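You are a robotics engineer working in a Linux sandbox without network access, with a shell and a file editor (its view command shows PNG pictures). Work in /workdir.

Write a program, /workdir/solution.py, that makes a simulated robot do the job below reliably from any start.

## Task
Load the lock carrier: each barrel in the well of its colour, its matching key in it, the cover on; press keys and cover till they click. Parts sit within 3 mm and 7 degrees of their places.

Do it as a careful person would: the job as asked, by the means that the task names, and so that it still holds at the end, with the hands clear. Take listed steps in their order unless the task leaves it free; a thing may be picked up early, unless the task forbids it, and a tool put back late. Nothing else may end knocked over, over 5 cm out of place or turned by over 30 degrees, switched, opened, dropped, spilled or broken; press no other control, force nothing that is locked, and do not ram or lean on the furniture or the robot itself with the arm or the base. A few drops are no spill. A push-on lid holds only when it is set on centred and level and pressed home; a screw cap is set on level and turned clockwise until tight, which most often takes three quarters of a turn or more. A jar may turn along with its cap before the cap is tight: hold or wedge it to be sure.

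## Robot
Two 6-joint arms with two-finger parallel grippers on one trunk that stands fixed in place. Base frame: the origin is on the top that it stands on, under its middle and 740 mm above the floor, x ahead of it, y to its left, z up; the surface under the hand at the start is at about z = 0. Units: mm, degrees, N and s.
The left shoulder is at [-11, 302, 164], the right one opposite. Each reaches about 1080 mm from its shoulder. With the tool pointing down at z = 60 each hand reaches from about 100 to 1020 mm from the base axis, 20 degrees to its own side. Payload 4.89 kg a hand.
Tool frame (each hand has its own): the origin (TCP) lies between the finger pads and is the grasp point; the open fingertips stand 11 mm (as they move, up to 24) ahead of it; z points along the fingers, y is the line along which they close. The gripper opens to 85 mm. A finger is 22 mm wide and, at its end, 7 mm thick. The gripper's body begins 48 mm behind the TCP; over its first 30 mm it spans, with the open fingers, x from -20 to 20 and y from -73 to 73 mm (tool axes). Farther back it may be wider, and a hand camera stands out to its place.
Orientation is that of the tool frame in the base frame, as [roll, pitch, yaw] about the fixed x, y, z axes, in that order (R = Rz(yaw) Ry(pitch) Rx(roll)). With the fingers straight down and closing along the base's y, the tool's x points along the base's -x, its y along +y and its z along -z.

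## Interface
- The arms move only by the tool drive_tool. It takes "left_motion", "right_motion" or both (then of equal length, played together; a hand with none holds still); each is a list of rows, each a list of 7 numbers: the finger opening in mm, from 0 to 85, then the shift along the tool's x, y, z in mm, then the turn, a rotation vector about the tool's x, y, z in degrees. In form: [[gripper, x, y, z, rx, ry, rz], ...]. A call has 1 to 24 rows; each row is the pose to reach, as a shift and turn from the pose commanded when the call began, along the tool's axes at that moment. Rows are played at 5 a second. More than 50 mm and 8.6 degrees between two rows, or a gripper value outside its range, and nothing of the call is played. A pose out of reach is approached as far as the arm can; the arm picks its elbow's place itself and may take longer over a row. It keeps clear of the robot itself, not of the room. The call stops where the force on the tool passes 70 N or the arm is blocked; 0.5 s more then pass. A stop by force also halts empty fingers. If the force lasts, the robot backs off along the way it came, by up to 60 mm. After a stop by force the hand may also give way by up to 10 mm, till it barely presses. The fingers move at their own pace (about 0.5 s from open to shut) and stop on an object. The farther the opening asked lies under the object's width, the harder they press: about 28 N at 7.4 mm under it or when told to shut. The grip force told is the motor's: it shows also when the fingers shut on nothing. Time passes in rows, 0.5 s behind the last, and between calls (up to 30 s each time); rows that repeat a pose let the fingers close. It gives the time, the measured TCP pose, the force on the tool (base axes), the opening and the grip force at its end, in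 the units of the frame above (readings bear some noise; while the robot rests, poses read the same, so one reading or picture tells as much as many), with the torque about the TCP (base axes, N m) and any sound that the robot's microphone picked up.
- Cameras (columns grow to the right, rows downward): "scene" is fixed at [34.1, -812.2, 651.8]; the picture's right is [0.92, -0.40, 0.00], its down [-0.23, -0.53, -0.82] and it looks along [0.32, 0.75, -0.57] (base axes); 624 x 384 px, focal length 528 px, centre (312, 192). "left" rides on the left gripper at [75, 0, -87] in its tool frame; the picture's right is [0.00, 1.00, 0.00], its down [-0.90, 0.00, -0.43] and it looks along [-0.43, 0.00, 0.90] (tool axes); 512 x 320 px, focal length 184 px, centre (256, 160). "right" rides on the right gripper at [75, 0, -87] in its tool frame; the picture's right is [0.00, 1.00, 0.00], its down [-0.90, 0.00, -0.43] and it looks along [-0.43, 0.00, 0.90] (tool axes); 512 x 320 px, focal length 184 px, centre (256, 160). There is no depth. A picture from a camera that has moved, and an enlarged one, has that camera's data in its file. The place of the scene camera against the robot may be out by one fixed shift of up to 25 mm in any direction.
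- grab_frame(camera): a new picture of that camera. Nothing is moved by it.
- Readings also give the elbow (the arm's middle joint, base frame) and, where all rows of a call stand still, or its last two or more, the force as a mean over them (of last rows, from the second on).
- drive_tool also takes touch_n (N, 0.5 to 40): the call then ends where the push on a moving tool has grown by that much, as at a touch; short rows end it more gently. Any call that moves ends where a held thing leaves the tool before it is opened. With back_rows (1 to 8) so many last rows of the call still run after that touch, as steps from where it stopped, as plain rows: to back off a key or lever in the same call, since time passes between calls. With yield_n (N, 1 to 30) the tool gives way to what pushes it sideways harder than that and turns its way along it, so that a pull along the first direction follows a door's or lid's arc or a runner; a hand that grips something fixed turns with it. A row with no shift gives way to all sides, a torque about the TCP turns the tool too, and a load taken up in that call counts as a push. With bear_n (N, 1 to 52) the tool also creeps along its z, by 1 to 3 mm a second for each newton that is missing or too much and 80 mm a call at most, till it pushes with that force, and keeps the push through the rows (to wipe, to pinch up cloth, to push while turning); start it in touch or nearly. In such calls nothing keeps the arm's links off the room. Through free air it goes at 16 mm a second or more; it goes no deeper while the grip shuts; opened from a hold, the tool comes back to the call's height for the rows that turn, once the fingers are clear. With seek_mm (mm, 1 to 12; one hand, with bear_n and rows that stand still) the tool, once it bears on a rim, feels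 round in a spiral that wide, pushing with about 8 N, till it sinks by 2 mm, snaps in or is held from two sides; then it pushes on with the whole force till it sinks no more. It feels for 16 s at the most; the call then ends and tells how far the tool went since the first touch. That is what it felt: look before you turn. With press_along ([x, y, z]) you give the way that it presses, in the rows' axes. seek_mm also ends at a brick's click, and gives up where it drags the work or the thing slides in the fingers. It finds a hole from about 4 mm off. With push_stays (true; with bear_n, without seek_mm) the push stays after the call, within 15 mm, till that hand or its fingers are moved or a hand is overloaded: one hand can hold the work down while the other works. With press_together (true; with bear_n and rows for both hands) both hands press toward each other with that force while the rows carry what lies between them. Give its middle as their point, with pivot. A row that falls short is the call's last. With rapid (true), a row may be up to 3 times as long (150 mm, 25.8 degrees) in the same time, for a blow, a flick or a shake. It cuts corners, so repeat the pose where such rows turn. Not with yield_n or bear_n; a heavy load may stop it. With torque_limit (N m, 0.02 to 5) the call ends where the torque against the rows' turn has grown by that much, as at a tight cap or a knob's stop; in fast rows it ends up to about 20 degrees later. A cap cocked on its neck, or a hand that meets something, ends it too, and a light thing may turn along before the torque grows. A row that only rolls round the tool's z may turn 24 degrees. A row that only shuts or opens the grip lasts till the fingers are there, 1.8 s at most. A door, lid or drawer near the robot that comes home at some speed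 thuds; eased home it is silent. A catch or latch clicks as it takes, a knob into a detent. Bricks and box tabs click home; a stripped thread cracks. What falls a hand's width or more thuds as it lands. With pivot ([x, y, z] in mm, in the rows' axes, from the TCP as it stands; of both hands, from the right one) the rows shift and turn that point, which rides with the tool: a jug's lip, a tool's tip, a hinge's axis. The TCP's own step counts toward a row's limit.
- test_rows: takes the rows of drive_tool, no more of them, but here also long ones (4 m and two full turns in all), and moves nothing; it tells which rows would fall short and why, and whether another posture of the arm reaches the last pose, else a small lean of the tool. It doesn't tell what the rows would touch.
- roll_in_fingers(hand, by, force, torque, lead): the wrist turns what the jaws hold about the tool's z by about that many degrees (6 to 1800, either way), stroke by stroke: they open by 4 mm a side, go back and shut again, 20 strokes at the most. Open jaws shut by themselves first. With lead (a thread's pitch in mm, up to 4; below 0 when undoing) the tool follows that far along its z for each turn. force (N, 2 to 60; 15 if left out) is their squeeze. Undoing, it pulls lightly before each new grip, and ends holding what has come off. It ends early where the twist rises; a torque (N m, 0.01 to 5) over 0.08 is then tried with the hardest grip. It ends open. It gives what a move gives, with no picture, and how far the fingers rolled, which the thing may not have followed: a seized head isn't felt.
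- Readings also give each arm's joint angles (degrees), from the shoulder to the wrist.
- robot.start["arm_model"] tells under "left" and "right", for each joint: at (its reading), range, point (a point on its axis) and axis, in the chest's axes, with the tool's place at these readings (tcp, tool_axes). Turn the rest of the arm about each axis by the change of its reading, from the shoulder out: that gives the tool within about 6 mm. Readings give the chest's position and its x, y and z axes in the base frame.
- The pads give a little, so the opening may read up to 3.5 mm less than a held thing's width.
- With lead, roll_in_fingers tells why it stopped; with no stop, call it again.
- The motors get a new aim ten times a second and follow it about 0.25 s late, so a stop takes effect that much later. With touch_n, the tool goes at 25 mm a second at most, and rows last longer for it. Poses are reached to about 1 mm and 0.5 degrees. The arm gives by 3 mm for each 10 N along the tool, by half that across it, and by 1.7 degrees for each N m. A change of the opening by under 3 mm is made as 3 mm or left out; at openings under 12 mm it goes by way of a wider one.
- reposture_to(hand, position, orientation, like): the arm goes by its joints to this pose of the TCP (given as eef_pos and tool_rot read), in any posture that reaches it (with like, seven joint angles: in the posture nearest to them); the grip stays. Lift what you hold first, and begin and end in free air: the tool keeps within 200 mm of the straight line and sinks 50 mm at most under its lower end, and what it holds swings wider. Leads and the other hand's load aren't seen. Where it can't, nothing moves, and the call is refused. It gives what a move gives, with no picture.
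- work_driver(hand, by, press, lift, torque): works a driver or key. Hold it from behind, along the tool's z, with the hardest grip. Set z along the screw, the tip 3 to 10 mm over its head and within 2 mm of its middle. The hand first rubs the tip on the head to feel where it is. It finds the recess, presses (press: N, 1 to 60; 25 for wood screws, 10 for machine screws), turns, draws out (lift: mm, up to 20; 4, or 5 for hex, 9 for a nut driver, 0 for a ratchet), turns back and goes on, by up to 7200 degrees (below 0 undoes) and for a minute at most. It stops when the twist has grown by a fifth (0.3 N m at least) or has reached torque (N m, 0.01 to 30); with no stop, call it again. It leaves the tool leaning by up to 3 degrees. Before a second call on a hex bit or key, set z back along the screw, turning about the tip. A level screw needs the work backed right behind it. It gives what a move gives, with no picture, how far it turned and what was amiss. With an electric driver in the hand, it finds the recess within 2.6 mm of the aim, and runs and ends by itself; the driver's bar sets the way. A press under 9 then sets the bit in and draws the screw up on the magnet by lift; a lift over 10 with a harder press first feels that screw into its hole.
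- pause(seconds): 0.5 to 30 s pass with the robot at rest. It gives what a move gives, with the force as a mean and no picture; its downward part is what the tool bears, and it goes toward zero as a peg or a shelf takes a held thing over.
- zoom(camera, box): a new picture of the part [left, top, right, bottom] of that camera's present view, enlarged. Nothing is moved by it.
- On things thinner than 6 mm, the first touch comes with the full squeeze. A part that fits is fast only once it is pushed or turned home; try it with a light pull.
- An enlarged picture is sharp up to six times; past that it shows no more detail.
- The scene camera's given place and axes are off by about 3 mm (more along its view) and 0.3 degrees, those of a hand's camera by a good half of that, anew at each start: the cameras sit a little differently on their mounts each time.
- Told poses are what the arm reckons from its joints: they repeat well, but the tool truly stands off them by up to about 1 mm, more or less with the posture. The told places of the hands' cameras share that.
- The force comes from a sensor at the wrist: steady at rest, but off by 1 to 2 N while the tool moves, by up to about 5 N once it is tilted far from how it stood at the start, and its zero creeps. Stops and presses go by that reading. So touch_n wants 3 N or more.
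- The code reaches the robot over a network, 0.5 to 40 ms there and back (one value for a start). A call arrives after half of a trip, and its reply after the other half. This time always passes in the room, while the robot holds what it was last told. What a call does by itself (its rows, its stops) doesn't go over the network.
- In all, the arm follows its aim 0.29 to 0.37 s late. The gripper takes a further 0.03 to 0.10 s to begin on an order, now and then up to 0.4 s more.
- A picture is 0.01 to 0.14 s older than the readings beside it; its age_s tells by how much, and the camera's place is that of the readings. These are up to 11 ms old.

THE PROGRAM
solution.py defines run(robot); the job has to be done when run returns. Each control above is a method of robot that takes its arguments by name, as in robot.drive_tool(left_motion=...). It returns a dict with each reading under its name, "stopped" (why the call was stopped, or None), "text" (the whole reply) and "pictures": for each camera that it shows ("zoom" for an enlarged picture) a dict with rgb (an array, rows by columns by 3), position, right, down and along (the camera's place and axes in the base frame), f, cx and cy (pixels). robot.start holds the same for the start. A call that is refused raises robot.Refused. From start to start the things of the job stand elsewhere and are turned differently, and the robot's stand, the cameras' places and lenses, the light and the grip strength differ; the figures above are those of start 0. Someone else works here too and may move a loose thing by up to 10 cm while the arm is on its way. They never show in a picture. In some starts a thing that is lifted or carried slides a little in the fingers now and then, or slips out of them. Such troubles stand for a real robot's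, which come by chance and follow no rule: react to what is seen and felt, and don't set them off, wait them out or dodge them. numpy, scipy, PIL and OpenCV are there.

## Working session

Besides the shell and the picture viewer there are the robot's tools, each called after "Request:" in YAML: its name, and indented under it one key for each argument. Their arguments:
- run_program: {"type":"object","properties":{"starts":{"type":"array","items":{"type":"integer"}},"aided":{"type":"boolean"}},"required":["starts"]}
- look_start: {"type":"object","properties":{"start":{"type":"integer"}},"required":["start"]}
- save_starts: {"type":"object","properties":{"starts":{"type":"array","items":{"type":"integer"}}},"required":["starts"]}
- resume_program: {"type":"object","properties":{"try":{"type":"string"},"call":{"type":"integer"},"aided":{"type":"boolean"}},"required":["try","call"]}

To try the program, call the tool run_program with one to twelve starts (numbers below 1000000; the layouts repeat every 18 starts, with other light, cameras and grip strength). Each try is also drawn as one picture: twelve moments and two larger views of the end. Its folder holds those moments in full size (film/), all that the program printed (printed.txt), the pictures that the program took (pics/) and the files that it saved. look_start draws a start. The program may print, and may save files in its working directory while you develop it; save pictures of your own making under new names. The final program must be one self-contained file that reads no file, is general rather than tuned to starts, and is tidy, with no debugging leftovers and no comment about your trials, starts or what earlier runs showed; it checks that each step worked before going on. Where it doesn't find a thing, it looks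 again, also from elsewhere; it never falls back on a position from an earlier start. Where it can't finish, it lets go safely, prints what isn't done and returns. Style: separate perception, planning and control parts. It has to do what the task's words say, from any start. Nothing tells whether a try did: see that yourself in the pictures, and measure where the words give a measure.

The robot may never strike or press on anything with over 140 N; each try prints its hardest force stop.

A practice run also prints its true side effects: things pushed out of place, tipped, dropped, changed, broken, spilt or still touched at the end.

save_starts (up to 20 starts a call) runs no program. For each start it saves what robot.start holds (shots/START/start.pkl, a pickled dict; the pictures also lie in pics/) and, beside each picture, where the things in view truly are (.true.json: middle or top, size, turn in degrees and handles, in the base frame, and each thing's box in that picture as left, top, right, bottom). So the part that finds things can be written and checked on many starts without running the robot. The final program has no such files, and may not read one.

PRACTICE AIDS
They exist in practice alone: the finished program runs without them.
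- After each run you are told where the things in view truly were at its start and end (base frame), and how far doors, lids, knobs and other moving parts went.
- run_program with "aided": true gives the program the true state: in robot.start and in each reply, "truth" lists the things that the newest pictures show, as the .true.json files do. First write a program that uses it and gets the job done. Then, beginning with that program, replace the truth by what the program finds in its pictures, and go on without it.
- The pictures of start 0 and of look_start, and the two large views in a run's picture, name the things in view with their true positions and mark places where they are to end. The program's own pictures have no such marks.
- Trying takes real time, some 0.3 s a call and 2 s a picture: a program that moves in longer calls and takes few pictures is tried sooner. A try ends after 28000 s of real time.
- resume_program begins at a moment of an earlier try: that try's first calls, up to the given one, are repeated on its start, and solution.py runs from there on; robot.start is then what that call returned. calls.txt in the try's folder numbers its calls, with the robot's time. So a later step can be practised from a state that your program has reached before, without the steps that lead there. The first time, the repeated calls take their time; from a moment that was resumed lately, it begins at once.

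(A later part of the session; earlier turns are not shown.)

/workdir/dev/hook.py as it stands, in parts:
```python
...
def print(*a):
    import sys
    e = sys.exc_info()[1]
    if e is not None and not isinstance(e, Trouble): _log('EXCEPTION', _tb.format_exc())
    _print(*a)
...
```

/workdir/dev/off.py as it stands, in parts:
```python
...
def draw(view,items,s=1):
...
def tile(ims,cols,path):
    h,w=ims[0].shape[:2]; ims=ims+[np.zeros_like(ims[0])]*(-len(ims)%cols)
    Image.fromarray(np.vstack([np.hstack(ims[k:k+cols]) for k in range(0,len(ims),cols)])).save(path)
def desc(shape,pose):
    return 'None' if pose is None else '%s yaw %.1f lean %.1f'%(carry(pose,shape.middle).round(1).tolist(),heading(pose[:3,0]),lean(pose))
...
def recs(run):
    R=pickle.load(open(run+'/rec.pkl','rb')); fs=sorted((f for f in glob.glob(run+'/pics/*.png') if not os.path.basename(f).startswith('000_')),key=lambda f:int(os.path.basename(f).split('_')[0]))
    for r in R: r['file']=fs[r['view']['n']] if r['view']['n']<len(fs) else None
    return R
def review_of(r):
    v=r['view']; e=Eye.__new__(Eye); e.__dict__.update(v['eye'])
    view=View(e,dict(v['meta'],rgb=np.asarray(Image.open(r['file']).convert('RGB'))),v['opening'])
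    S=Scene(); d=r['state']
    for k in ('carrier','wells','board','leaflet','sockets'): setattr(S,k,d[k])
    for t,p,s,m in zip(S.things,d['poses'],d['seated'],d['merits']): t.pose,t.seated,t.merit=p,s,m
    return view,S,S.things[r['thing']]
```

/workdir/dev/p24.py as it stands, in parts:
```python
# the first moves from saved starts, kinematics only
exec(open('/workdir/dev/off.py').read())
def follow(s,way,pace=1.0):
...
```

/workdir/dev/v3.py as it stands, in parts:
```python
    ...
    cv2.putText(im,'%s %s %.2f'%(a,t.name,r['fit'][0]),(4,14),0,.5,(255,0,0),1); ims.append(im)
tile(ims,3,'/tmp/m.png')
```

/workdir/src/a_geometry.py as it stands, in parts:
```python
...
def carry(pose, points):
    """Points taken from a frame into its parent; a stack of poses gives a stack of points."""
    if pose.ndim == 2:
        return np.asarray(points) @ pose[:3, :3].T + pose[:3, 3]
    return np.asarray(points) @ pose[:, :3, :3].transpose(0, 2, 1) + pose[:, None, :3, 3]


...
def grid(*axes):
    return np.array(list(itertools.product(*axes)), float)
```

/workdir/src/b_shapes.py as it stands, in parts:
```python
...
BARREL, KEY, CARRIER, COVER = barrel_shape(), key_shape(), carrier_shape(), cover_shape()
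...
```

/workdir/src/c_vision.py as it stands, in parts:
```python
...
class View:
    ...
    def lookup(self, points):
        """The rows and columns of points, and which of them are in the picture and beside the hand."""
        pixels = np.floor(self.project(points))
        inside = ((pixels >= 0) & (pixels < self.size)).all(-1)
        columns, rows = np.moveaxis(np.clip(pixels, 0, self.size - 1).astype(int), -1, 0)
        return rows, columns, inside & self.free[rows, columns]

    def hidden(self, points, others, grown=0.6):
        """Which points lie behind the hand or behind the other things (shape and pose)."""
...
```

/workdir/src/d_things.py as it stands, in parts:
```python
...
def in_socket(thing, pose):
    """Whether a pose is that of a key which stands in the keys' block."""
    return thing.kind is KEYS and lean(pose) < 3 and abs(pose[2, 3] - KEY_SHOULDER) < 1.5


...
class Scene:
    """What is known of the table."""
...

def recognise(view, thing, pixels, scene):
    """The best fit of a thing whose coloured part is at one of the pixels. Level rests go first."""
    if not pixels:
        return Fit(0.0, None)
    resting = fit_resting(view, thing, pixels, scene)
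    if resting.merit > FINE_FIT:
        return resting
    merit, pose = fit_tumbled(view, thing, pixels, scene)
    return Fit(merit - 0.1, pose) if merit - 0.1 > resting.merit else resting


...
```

```bash
cd /workdir && python - <<'E'
exec(open('/workdir/dev/off.py').read())
ims=[]
for run in sorted(glob.glob('runs/02[4678]_*')):
    if not os.path.exists(run+'/rec.pkl'): continue
    if run.endswith(('026_start148','026_start155')): continue
    for r in recs(run):
        if r['what']!='recognise' or r['fit'][0]<0.3 or r['file'] is None: continue
        t=r['true']; th=Scene().things[r['thing']]
        if t and np.linalg.norm(carry(r['fit'][1],th.shape.middle)-t['centre'])<8: continue
        if not t and r['fit'][0]>0.62: continue
        view,S,th=review_of(r); im=draw(view,[(th.shape,r['fit'][1])])
        print(run[5:],r['view']['call'],th.name,'%.2f'%r['fit'][0],desc(th.shape,r['fit'][1]),t and t['centre'])
        cv2.putText(im,'%s %d %s %.2f'%(run[-3:],r['view']['call'],th.name,r['fit'][0]),(4,22),0,.8,(255,255,0),2); ims.append(cv2.resize(im,(384,240),interpolation=cv2.INTER_AREA))
tile(ims[-20:],4,'/tmp/m.png')
E
```

```text
024_start129 23 blue key 0.32 [382.6, 133.6, 32.0] yaw 114.2 lean 0.0 [284.0, -316.0, 32.0]
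024_start129 24 yellow key 0.31 [255.2, 136.7, 32.0] yaw -12.7 lean 0.0 [347.0, -349.0, 32.0]
024_start129 25 purple key 0.31 [312.9, 117.3, 32.0] yaw -36.4 lean 0.1 [229.0, -327.0, 32.0]
024_start129 26 white key 0.31 [331.2, -3.0, 32.0] yaw -56.6 lean 0.0 [292.0, -359.0, 32.0]
024_start129 28 red key 0.40 [407.3, -9.5, 32.0] yaw 9.3 lean 0.1 [339.0, -305.0, 32.0]
024_start129 29 green key 0.36 [409.0, 62.2, 32.0] yaw -67.3 lean 0.0 [237.0, -370.0, 32.0]
024_start129 35 white barrel 0.41 [105.4, 194.9, 16.5] yaw -11.9 lean 90.0 [333.0, 3.0, 21.0]
024_start129 35 white key 0.44 [125.3, 201.8, 32.0] yaw 177.0 lean 0.0 [292.0, -359.0, 32.0]
024_start129 165 green key 0.34 [387.3, 105.7, 12.5] yaw 24.6 lean 90.0 [237.0, -370.0, 32.0]
024_start129 263 white key 0.35 [478.9, 137.0, 9.7] yaw 80.5 lean 90.9 [292.0, -359.0, 32.0]
024_start129 269 white key 0.35 [496.2, 133.9, 9.8] yaw 83.1 lean 85.6 [292.0, -359.0, 32.0]
024_start129 275 white key 0.36 [496.3, 134.3, 9.8] yaw 82.9 lean 86.0 [292.0, -359.0, 32.0]
024_start133 24 red key 0.34 [205.5, 62.2, 32.0] yaw 129.0 lean 0.0 [383.0, -279.0, 32.0]
024_start133 27 yellow key 0.35 [364.3, -13.0, 32.0] yaw 10.3 lean 0.0 [399.0, -320.0, 32.0]
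024_start133 32 purple key 0.32 [409.5, 95.5, 32.0] yaw 18.5 lean 0.0 [279.0, -320.0, 32.0]
024_start133 125 blue key 0.31 [227.7, 112.7, 12.5] yaw 52.8 lean 90.0 None
024_start134 24 blue key 0.31 [285.0, 120.9, 32.0] yaw 133.3 lean 0.0 [277.0, -177.0, 32.0]
024_start134 40 red key 0.32 [225.3, 272.8, 32.0] yaw 122.3 lean 0.0 [332.0, -168.0, 32.0]
024_start134 43 purple key 0.34 [150.0, 136.9, 32.0] yaw -145.8 lean 0.0 [221.0, -186.0, 32.0]
024_start135 29 green key 0.40 [399.0, -1.5, 32.0] yaw -166.4 lean 0.0 [231.0, -298.0, 32.0]
024_start135 30 white key 0.32 [400.4, 157.7, 32.0] yaw 30.1 lean 0.0 [280.0, -326.0, 32.0]
024_start137 25 blue key 0.32 [277.2, 38.8, 32.0] yaw 63.8 lean 0.1 [266.0, -273.0, 32.0]
024_start137 27 yellow key 0.31 [358.2, 37.8, 32.0] yaw -86.2 lean 0.0 [329.0, -306.0, 32.0]
024_start137 38 white key 0.33 [366.2, 202.5, 32.0] yaw -37.5 lean 0.0 [274.0, -316.0, 32.0]
024_start140 26 yellow key 0.31 [340.3, 25.6, 32.0] yaw -82.4 lean 0.0 [324.0, -383.0, 32.0]
024_start140 30 red key 0.35 [439.3, -16.9, 32.0] yaw 46.3 lean 0.0 [333.0, -340.0, 32.0]
024_start140 123 blue key 0.31 [200.5, -12.5, 3.5] yaw 90.5 lean 90.0 [279.0, -328.0, 32.0]
024_start140 148 blue key 0.36 [348.3, 132.3, 12.5] yaw -68.1 lean 90.0 [279.0, -328.0, 32.0]
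024_start142 23 red key 0.34 [289.9, 109.6, 32.0] yaw -103.2 lean 0.0 [333.0, -291.0, 32.0]
024_start142 26 green key 0.37 [390.5, 78.7, 32.0] yaw -75.1 lean 0.0 [251.0, -379.0, 32.0]
024_start142 27 yellow key 0.31 [282.7, 170.6, 12.5] yaw -11.4 lean 90.0 [352.0, -331.0, 32.0]
024_start142 243 purple key 0.32 [297.4, 93.2, 12.5] yaw -79.1 lean 90.0 [232.0, -340.0, 32.0]
024_start143 26 green key 0.32 [322.9, -2.8, 32.0] yaw 74.5 lean 0.0 [243.0, -343.0, 32.0]
024_start143 31 blue key 0.41 [430.7, 79.6, 32.0] yaw -57.1 lean 0.1 [307.0, -312.0, 32.0]
026_start144 26 green key 0.32 [347.7, 95.6, 32.0] yaw -156.0 lean 0.0 [209.0, -318.0, 32.0]
026_start144 290 green key 0.55 [209.5, -345.1, 9.4] yaw -77.0 lean 90.0 [209.0, -318.0, 32.0]
026_start144 291 purple key 0.41 [216.1, -294.2, 3.5] yaw 71.1 lean 90.0 [199.0, -275.0, 32.0]
026_start144 294 green key 0.44 [199.7, -323.5, 36.8] yaw -120.0 lean 92.3 [209.0, -318.0, 32.0]
026_start144 298 yellow key 0.41 [322.8, -290.9, 53.4] yaw 103.0 lean 154.7 [318.0, -293.0, 32.0]
026_start146 24 red key 0.34 [351.5, 154.3, 32.0] yaw 47.9 lean 0.0 [326.0, -339.0, 32.0]
026_start146 26 purple key 0.33 [225.8, 75.8, 32.0] yaw -171.7 lean 0.1 [214.0, -341.0, 32.0]
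026_start146 29 white key 0.33 [431.7, 16.7, 32.0] yaw -8.0 lean 0.0 [270.0, -384.0, 32.0]
026_start146 35 blue key 0.30 [232.4, 162.1, 32.0] yaw 88.8 lean 0.0 [270.0, -340.0, 32.0]
026_start146 447 cover 0.39 [308.5, 225.7, 37.0] yaw -174.4 lean 90.0 [311.0, 226.0, 56.0]
026_start146 448 cover 0.40 [308.5, 225.7, 37.0] yaw -174.4 lean 90.0 [311.0, 226.0, 56.0]
027_start166 24 red key 0.33 [333.7, 31.9, 32.0] yaw 41.8 lean 0.1 [383.0, -321.0, 32.0]
027_start166 60 red key 0.33 [336.3, 30.0, 32.0] yaw 40.6 lean 0.1 [383.0, -321.0, 32.0]
027_start166 215 purple key 0.35 [237.4, 43.9, 32.0] yaw 175.8 lean 0.0 [271.0, -323.0, 32.0]
027_start166 352 purple key 0.62 [260.2, -321.7, 39.9] yaw 85.7 lean 73.6 [270.0, -323.0, 32.0]
027_start173 25 blue key 0.32 [278.5, 39.1, 32.0] yaw 63.8 lean 0.0 [266.0, -273.0, 32.0]
027_start173 27 yellow key 0.31 [359.4, 38.2, 32.0] yaw -86.9 lean 0.0 [329.0, -306.0, 32.0]
027_start173 38 white key 0.37 [366.4, 202.4, 32.0] yaw -37.2 lean 0.0 [274.0, -316.0, 32.0]
027_start173 52 red key 0.32 [221.6, 158.0, 12.5] yaw -178.5 lean 90.0 [321.0, -263.0, 32.0]
027_start173 83 blue key 0.34 [276.5, 38.8, 32.0] yaw 54.4 lean 0.0 [266.0, -273.0, 32.0]
027_start173 179 purple key 0.32 [177.2, 111.3, 32.0] yaw -96.2 lean 0.0 [211.0, -284.0, 32.0]
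028_start181 32 red key 0.31 [293.6, 38.4, 32.0] yaw 11.5 lean 0.0 [275.0, -229.0, 32.0]
028_start181 37 white key 0.34 [361.3, 142.2, 32.0] yaw 33.5 lean 0.0 [236.0, -288.0, 32.0]
028_start181 47 white barrel 0.33 [321.5, 284.3, 25.5] yaw 92.1 lean 90.0 [362.0, 147.0, 30.0]
028_start181 47 white key 0.41 [336.8, 282.9, 32.0] yaw -71.7 lean 0.0 [236.0, -288.0, 32.0]
028_start181 49 white barrel 0.32 [321.5, 282.0, 46.5] yaw -88.4 lean 90.0 [362.0, 147.0, 30.0]
028_start181 49 white key 0.40 [336.9, 282.9, 32.0] yaw -71.4 lean 0.0 [236.0, -288.0, 32.0]
028_start181 63 blue key 0.36 [130.8, 185.9, 32.0] yaw 87.7 lean 0.1 [222.0, -247.0, 32.0]
028_start182 26 purple key 0.33 [225.3, 75.5, 32.0] yaw 8.5 lean 0.0 [214.0, -341.0, 32.0]
028_start182 29 white key 0.32 [431.8, 17.5, 32.0] yaw -6.2 lean 0.0 [271.0, -384.0, 32.0]
028_start182 152 yellow key 0.40 [297.3, 6.5, 3.5] yaw 111.1 lean 90.0 [327.0, -383.0, 32.0]
028_start183 24 yellow key 0.31 [254.2, 139.5, 32.0] yaw -13.8 lean 0.0 [347.0, -349.0, 32.0]
028_start183 25 purple key 0.30 [312.4, 119.6, 32.0] yaw -36.0 lean 0.0 [229.0, -327.0, 32.0]
028_start183 26 white key 0.32 [326.6, -2.5, 32.0] yaw -45.8 lean 0.1 [292.0, -359.0, 32.0]
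028_start183 28 red key 0.40 [406.6, -7.8, 32.0] yaw 9.8 lean 0.1 [339.0, -305.0, 32.0]
028_start183 29 green key 0.33 [408.4, 63.9, 32.0] yaw -66.2 lean 0.0 [237.0, -370.0, 32.0]
028_start183 35 white key 0.47 [127.7, 204.1, 32.0] yaw -2.9 lean 0.0 [292.0, -359.0, 32.0]
028_start183 384 white key 0.45 [127.2, 204.0, 32.0] yaw -2.5 lean 0.0 [292.0, -359.0, 32.0]
028_start183 402 cover 0.44 [207.4, 218.4, 58.0] yaw -12.5 lean 90.0 [193.0, 215.0, 37.0]
028_start183 415 cover 0.58 [193.1, 214.0, 58.0] yaw -11.0 lean 90.0 [193.0, 215.0, 37.0]
028_start183 440 white key 0.34 [133.8, 216.0, 32.0] yaw 179.1 lean 0.0 [292.0, -359.0, 32.0]
028_start185 35 green key 0.31 [166.9, 228.2, 32.0] yaw -62.6 lean 0.0 [198.0, -283.0, 32.0]
028_start185 37 purple key 0.49 [94.6, 169.5, 3.5] yaw -100.0 lean 90.0 [196.0, -239.0, 32.0]
028_start186 24 green key 0.34 [400.5, 139.4, 32.0] yaw 113.5 lean 0.0 [237.0, -365.0, 32.0]
028_start186 26 purple key 0.44 [378.6, -2.7, 32.0] yaw -144.9 lean 0.0 [237.0, -321.0, 32.0]
028_start186 27 white key 0.30 [238.3, 119.6, 32.0] yaw 70.4 lean 0.0 [293.0, -365.0, 32.0]
028_start186 29 blue key 0.41 [432.9, 97.3, 32.0] yaw -135.7 lean 0.0 [293.0, -321.0, 32.0]
028_start186 96 red key 0.35 [207.3, -6.9, 32.0] yaw 130.1 lean 0.1 [349.0, -321.0, 32.0]
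028_start190 24 red key 0.35 [350.0, 79.5, 32.0] yaw -96.3 lean 0.0 [308.0, -297.0, 32.0]
028_start190 27 purple key 0.31 [379.0, 156.3, 32.0] yaw 122.7 lean 0.0 [197.0, -309.0, 32.0]
028_start190 28 white key 0.32 [189.8, 103.6, 32.0] yaw 123.5 lean 0.0 [257.0, -347.0, 32.0]
028_start190 30 blue key 0.44 [408.3, -18.2, 32.0] yaw 59.5 lean 0.1 [253.0, -303.0, 32.0]
028_start192 28 blue key 0.32 [200.3, 119.9, 32.0] yaw 66.2 lean 0.0 [283.0, -284.0, 32.0]
028_start192 29 purple key 0.33 [395.7, 73.5, 32.0] yaw 32.2 lean 0.1 [227.0, -279.0, 32.0]
028_start192 30 white key 0.39 [351.7, 16.3, 32.0] yaw 90.0 lean 0.1 [279.0, -328.0, 32.0]
028_start193 24 red key 0.36 [362.4, 64.8, 18.8] yaw -16.7 lean 71.9 [365.0, -312.0, 32.0]
028_start193 25 blue key 0.32 [309.1, 74.3, 32.0] yaw 103.6 lean 0.0 [309.0, -316.0, 32.0]
028_start193 29 purple key 0.41 [433.5, 124.7, 32.0] yaw 65.7 lean 0.1 [253.0, -319.0, 32.0]
028_start193 30 white key 0.38 [438.4, 62.2, 32.0] yaw -2.2 lean 0.0 [311.0, -359.0, 32.0]
028_start195 28 purple key 0.42 [395.7, 79.1, 32.0] yaw -100.7 lean 0.0 [210.0, -229.0, 32.0]
028_start195 35 red key 0.31 [168.1, 189.6, 32.0] yaw 7.4 lean 0.0 [321.0, -234.0, 32.0]
028_start195 36 blue key 0.32 [224.6, 234.3, 32.0] yaw -5.1 lean 0.0 [265.0, -232.0, 32.0]
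028_start195 37 white key 0.30 [323.8, 225.1, 32.0] yaw 157.3 lean 0.0 [264.0, -276.0, 32.0]
028_start195 40 green key 0.37 [438.2, 230.7, 32.0] yaw -128.1 lean 0.0 [208.0, -273.0, 32.0]
028_start196 23 red key 0.33 [289.0, 109.2, 32.0] yaw -102.2 lean 0.0 [333.0, -291.0, 32.0]
028_start196 25 green key 0.32 [389.5, 78.3, 32.0] yaw 106.7 lean 0.0 [251.0, -379.0, 32.0]
028_start196 203 purple key 0.36 [287.2, 78.1, 12.5] yaw -64.1 lean 90.0 [232.0, -340.0, 32.0]
028_start196 270 purple key 0.42 [296.2, 1.4, 32.0] yaw -119.4 lean 0.0 None
```

View /tmp/m.png

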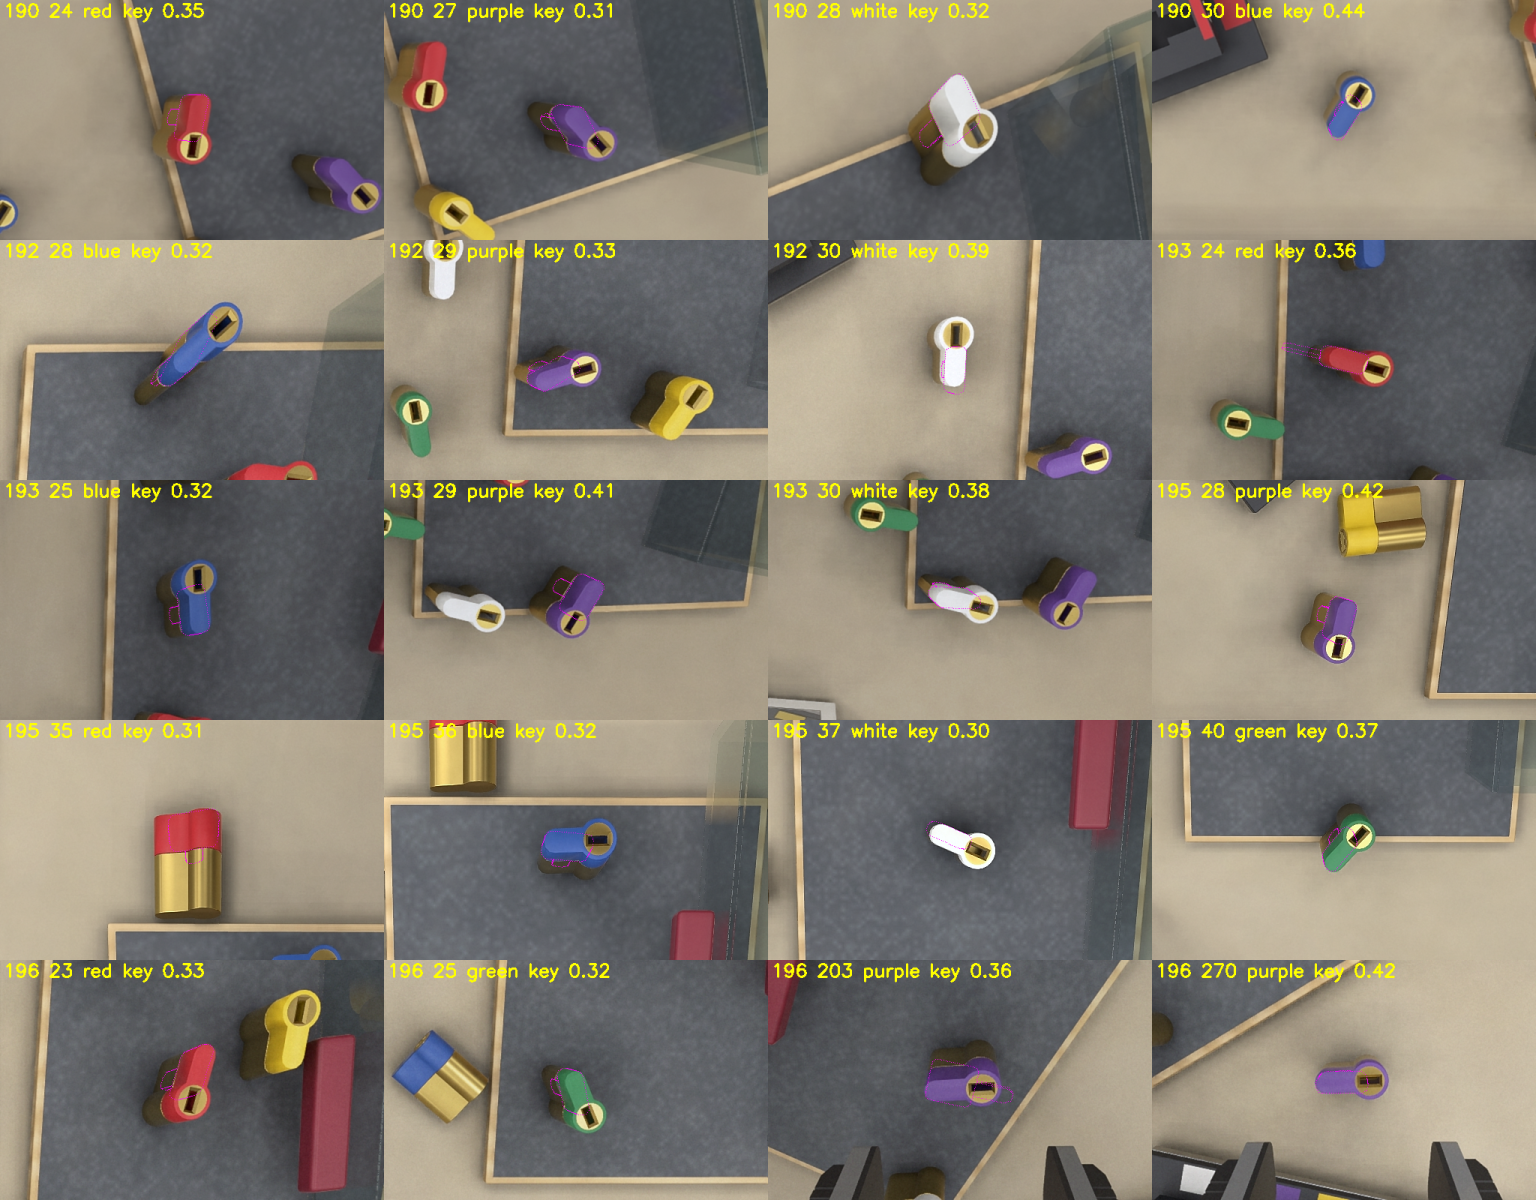

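```bash
cd /workdir && cat > dev/t25.py <<'E'
exec(open('/workdir/dev/off.py').read())
ims=[]; rows=[]
for run in sorted(glob.glob('runs/02[48]_*')):
    if not os.path.exists(run+'/rec.pkl'): continue
    T=[];F=[]
    for r in recs(run):
        th=Scene().things[r['thing']]; p=r['fit'][1]
        if r['what']!='recognise' or r['fit'][0]<0.27 or r['file'] is None or not in_socket(th,p): continue
        true=p[1,3]<-150
        view,S,th=review_of(r)
        P=carry(p,np.r_[grid((-16,-10,10,16),(-16,-8,0,8,16),[0]),grid((-4,4),(-17,17),[0])])
        ro,co,seen=view.lookup(P); seen&=~view.hidden(P,[(KEY,p)],2.0)
        if seen.sum()<3: continue
        x=[np.median(a[ro,co][seen]) for a in (view.hue%360,view.saturation,view.level)]
        (T if true else F).append(x)
        if (run[-3:],r['view']['call']) in (('183',35),('181',47),('129',35)) or (true and len(T)==1 and len(ims)<9): ims.append(draw(view,[(KEY,p)]))
    for n,A in (('T',T),('F',F)):
        if A: A=np.array(A); print(run[5:],n,len(A),'hue',A[:,0].min().round(),A[:,0].max().round(),'sat',np.percentile(A[:,1],(0,50,100)).round(2),'lev',np.percentile(A[:,2],(0,50,100)).round(2))
tile(ims[:12],3,'/tmp/m.png')
E
python dev/t25.py
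```

```text
024_start129 T 6 hue 296.0 298.0 sat [0.57 0.62 0.66] lev [0.15 0.24 0.36]
024_start129 F 8 hue 119.0 299.0 sat [0.11 0.23 0.36] lev [-1.54 -0.79 -0.29]
024_start133 T 12 hue 297.0 299.0 sat [0.57 0.59 0.66] lev [0.09 0.24 0.5 ]
024_start133 F 3 hue 128.0 297.0 sat [0.14 0.33 0.5 ] lev [-1.68 -1.52 -0.31]
024_start134 T 12 hue 295.0 298.0 sat [0.56 0.6  0.63] lev [0.1  0.26 0.46]
024_start134 F 4 hue 119.0 297.0 sat [0.11 0.24 0.37] lev [-1.8  -1.05 -0.49]
024_start135 T 14 hue 295.0 298.0 sat [0.55 0.62 0.69] lev [0.04 0.2  0.37]
024_start135 F 3 hue 121.0 297.0 sat [0.12 0.12 0.35] lev [-1.65 -1.48 -0.33]
024_start137 T 12 hue 296.0 298.0 sat [0.57 0.6  0.68] lev [0.16 0.27 0.45]
024_start137 F 3 hue 120.0 299.0 sat [0.12 0.32 0.36] lev [-1.72 -0.34 -0.28]
024_start140 T 12 hue 295.0 298.0 sat [0.59 0.61 0.64] lev [0.06 0.22 0.44]
024_start140 F 2 hue 296.0 297.0 sat [0.35 0.36 0.38] lev [-0.31 -0.23 -0.16]
024_start142 T 12 hue 295.0 298.0 sat [0.57 0.59 0.65] lev [0.12 0.21 0.44]
024_start142 F 4 hue 126.0 297.0 sat [0.13 0.14 0.43] lev [-1.87 -1.62 -0.26]
024_start143 T 12 hue 282.0 297.0 sat [0.5  0.57 0.61] lev [0.   0.16 0.29]
024_start143 F 3 hue 126.0 297.0 sat [0.11 0.13 0.33] lev [-1.62 -1.24 -0.23]
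028_start180 T 12 hue 296.0 298.0 sat [0.57 0.61 0.65] lev [0.12 0.27 0.5 ]
028_start180 F 2 hue 124.0 132.0 sat [0.12 0.13 0.14] lev [-1.79 -1.79 -1.79]
028_start181 T 12 hue 294.0 298.0 sat [0.56 0.6  0.65] lev [0.13 0.3  0.44]
028_start181 F 7 hue 11.0 299.0 sat [0.13 0.35 1.37] lev [-1.9  -0.39 -0.29]
028_start182 T 12 hue 296.0 299.0 sat [0.58 0.6  0.63] lev [0.09 0.21 0.47]
028_start182 F 4 hue 119.0 298.0 sat [0.11 0.3  0.35] lev [-1.86 -0.85 -0.41]
028_start183 T 14 hue 292.0 298.0 sat [0.54 0.61 0.65] lev [0.1  0.23 0.42]
028_start183 F 8 hue 119.0 299.0 sat [0.12 0.3  0.35] lev [-1.95 -0.78 -0.3 ]
028_start185 T 12 hue 296.0 299.0 sat [0.57 0.61 0.64] lev [0.13 0.29 0.43]
028_start185 F 2 hue 128.0 289.0 sat [0.11 0.22 0.33] lev [-1.88 -1.18 -0.49]
028_start186 T 12 hue 295.0 298.0 sat [0.57 0.63 0.67] lev [0.07 0.24 0.42]
028_start186 F 5 hue 123.0 299.0 sat [0.1  0.14 0.35] lev [-1.7  -1.35 -0.26]
028_start190 T 12 hue 296.0 298.0 sat [0.58 0.62 0.7 ] lev [0.13 0.29 0.48]
028_start190 F 5 hue 119.0 299.0 sat [0.13 0.33 0.39] lev [-1.73 -1.07 -0.29]
028_start192 T 12 hue 295.0 297.0 sat [0.58 0.63 0.7 ] lev [0.15 0.26 0.46]
028_start192 F 5 hue 117.0 297.0 sat [0.13 0.2  0.35] lev [-1.62 -1.49 -0.3 ]
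028_start193 T 12 hue 296.0 298.0 sat [0.56 0.6  0.65] lev [0.14 0.23 0.43]
028_start193 F 5 hue 119.0 296.0 sat [0.11 0.13 0.69] lev [-1.83 -1.69 -0.67]
028_start195 T 12 hue 296.0 298.0 sat [0.59 0.62 0.66] lev [0.07 0.28 0.38]
028_start195 F 5 hue 121.0 296.0 sat [0.14 0.34 1.21] lev [-1.32 -0.39 -0.33]
028_start196 T 12 hue 293.0 297.0 sat [0.55 0.61 0.64] lev [0.1  0.18 0.38]
028_start196 F 3 hue 131.0 297.0 sat [0.12 0.13 0.35] lev [-1.81 -1.69 -0.31]
```

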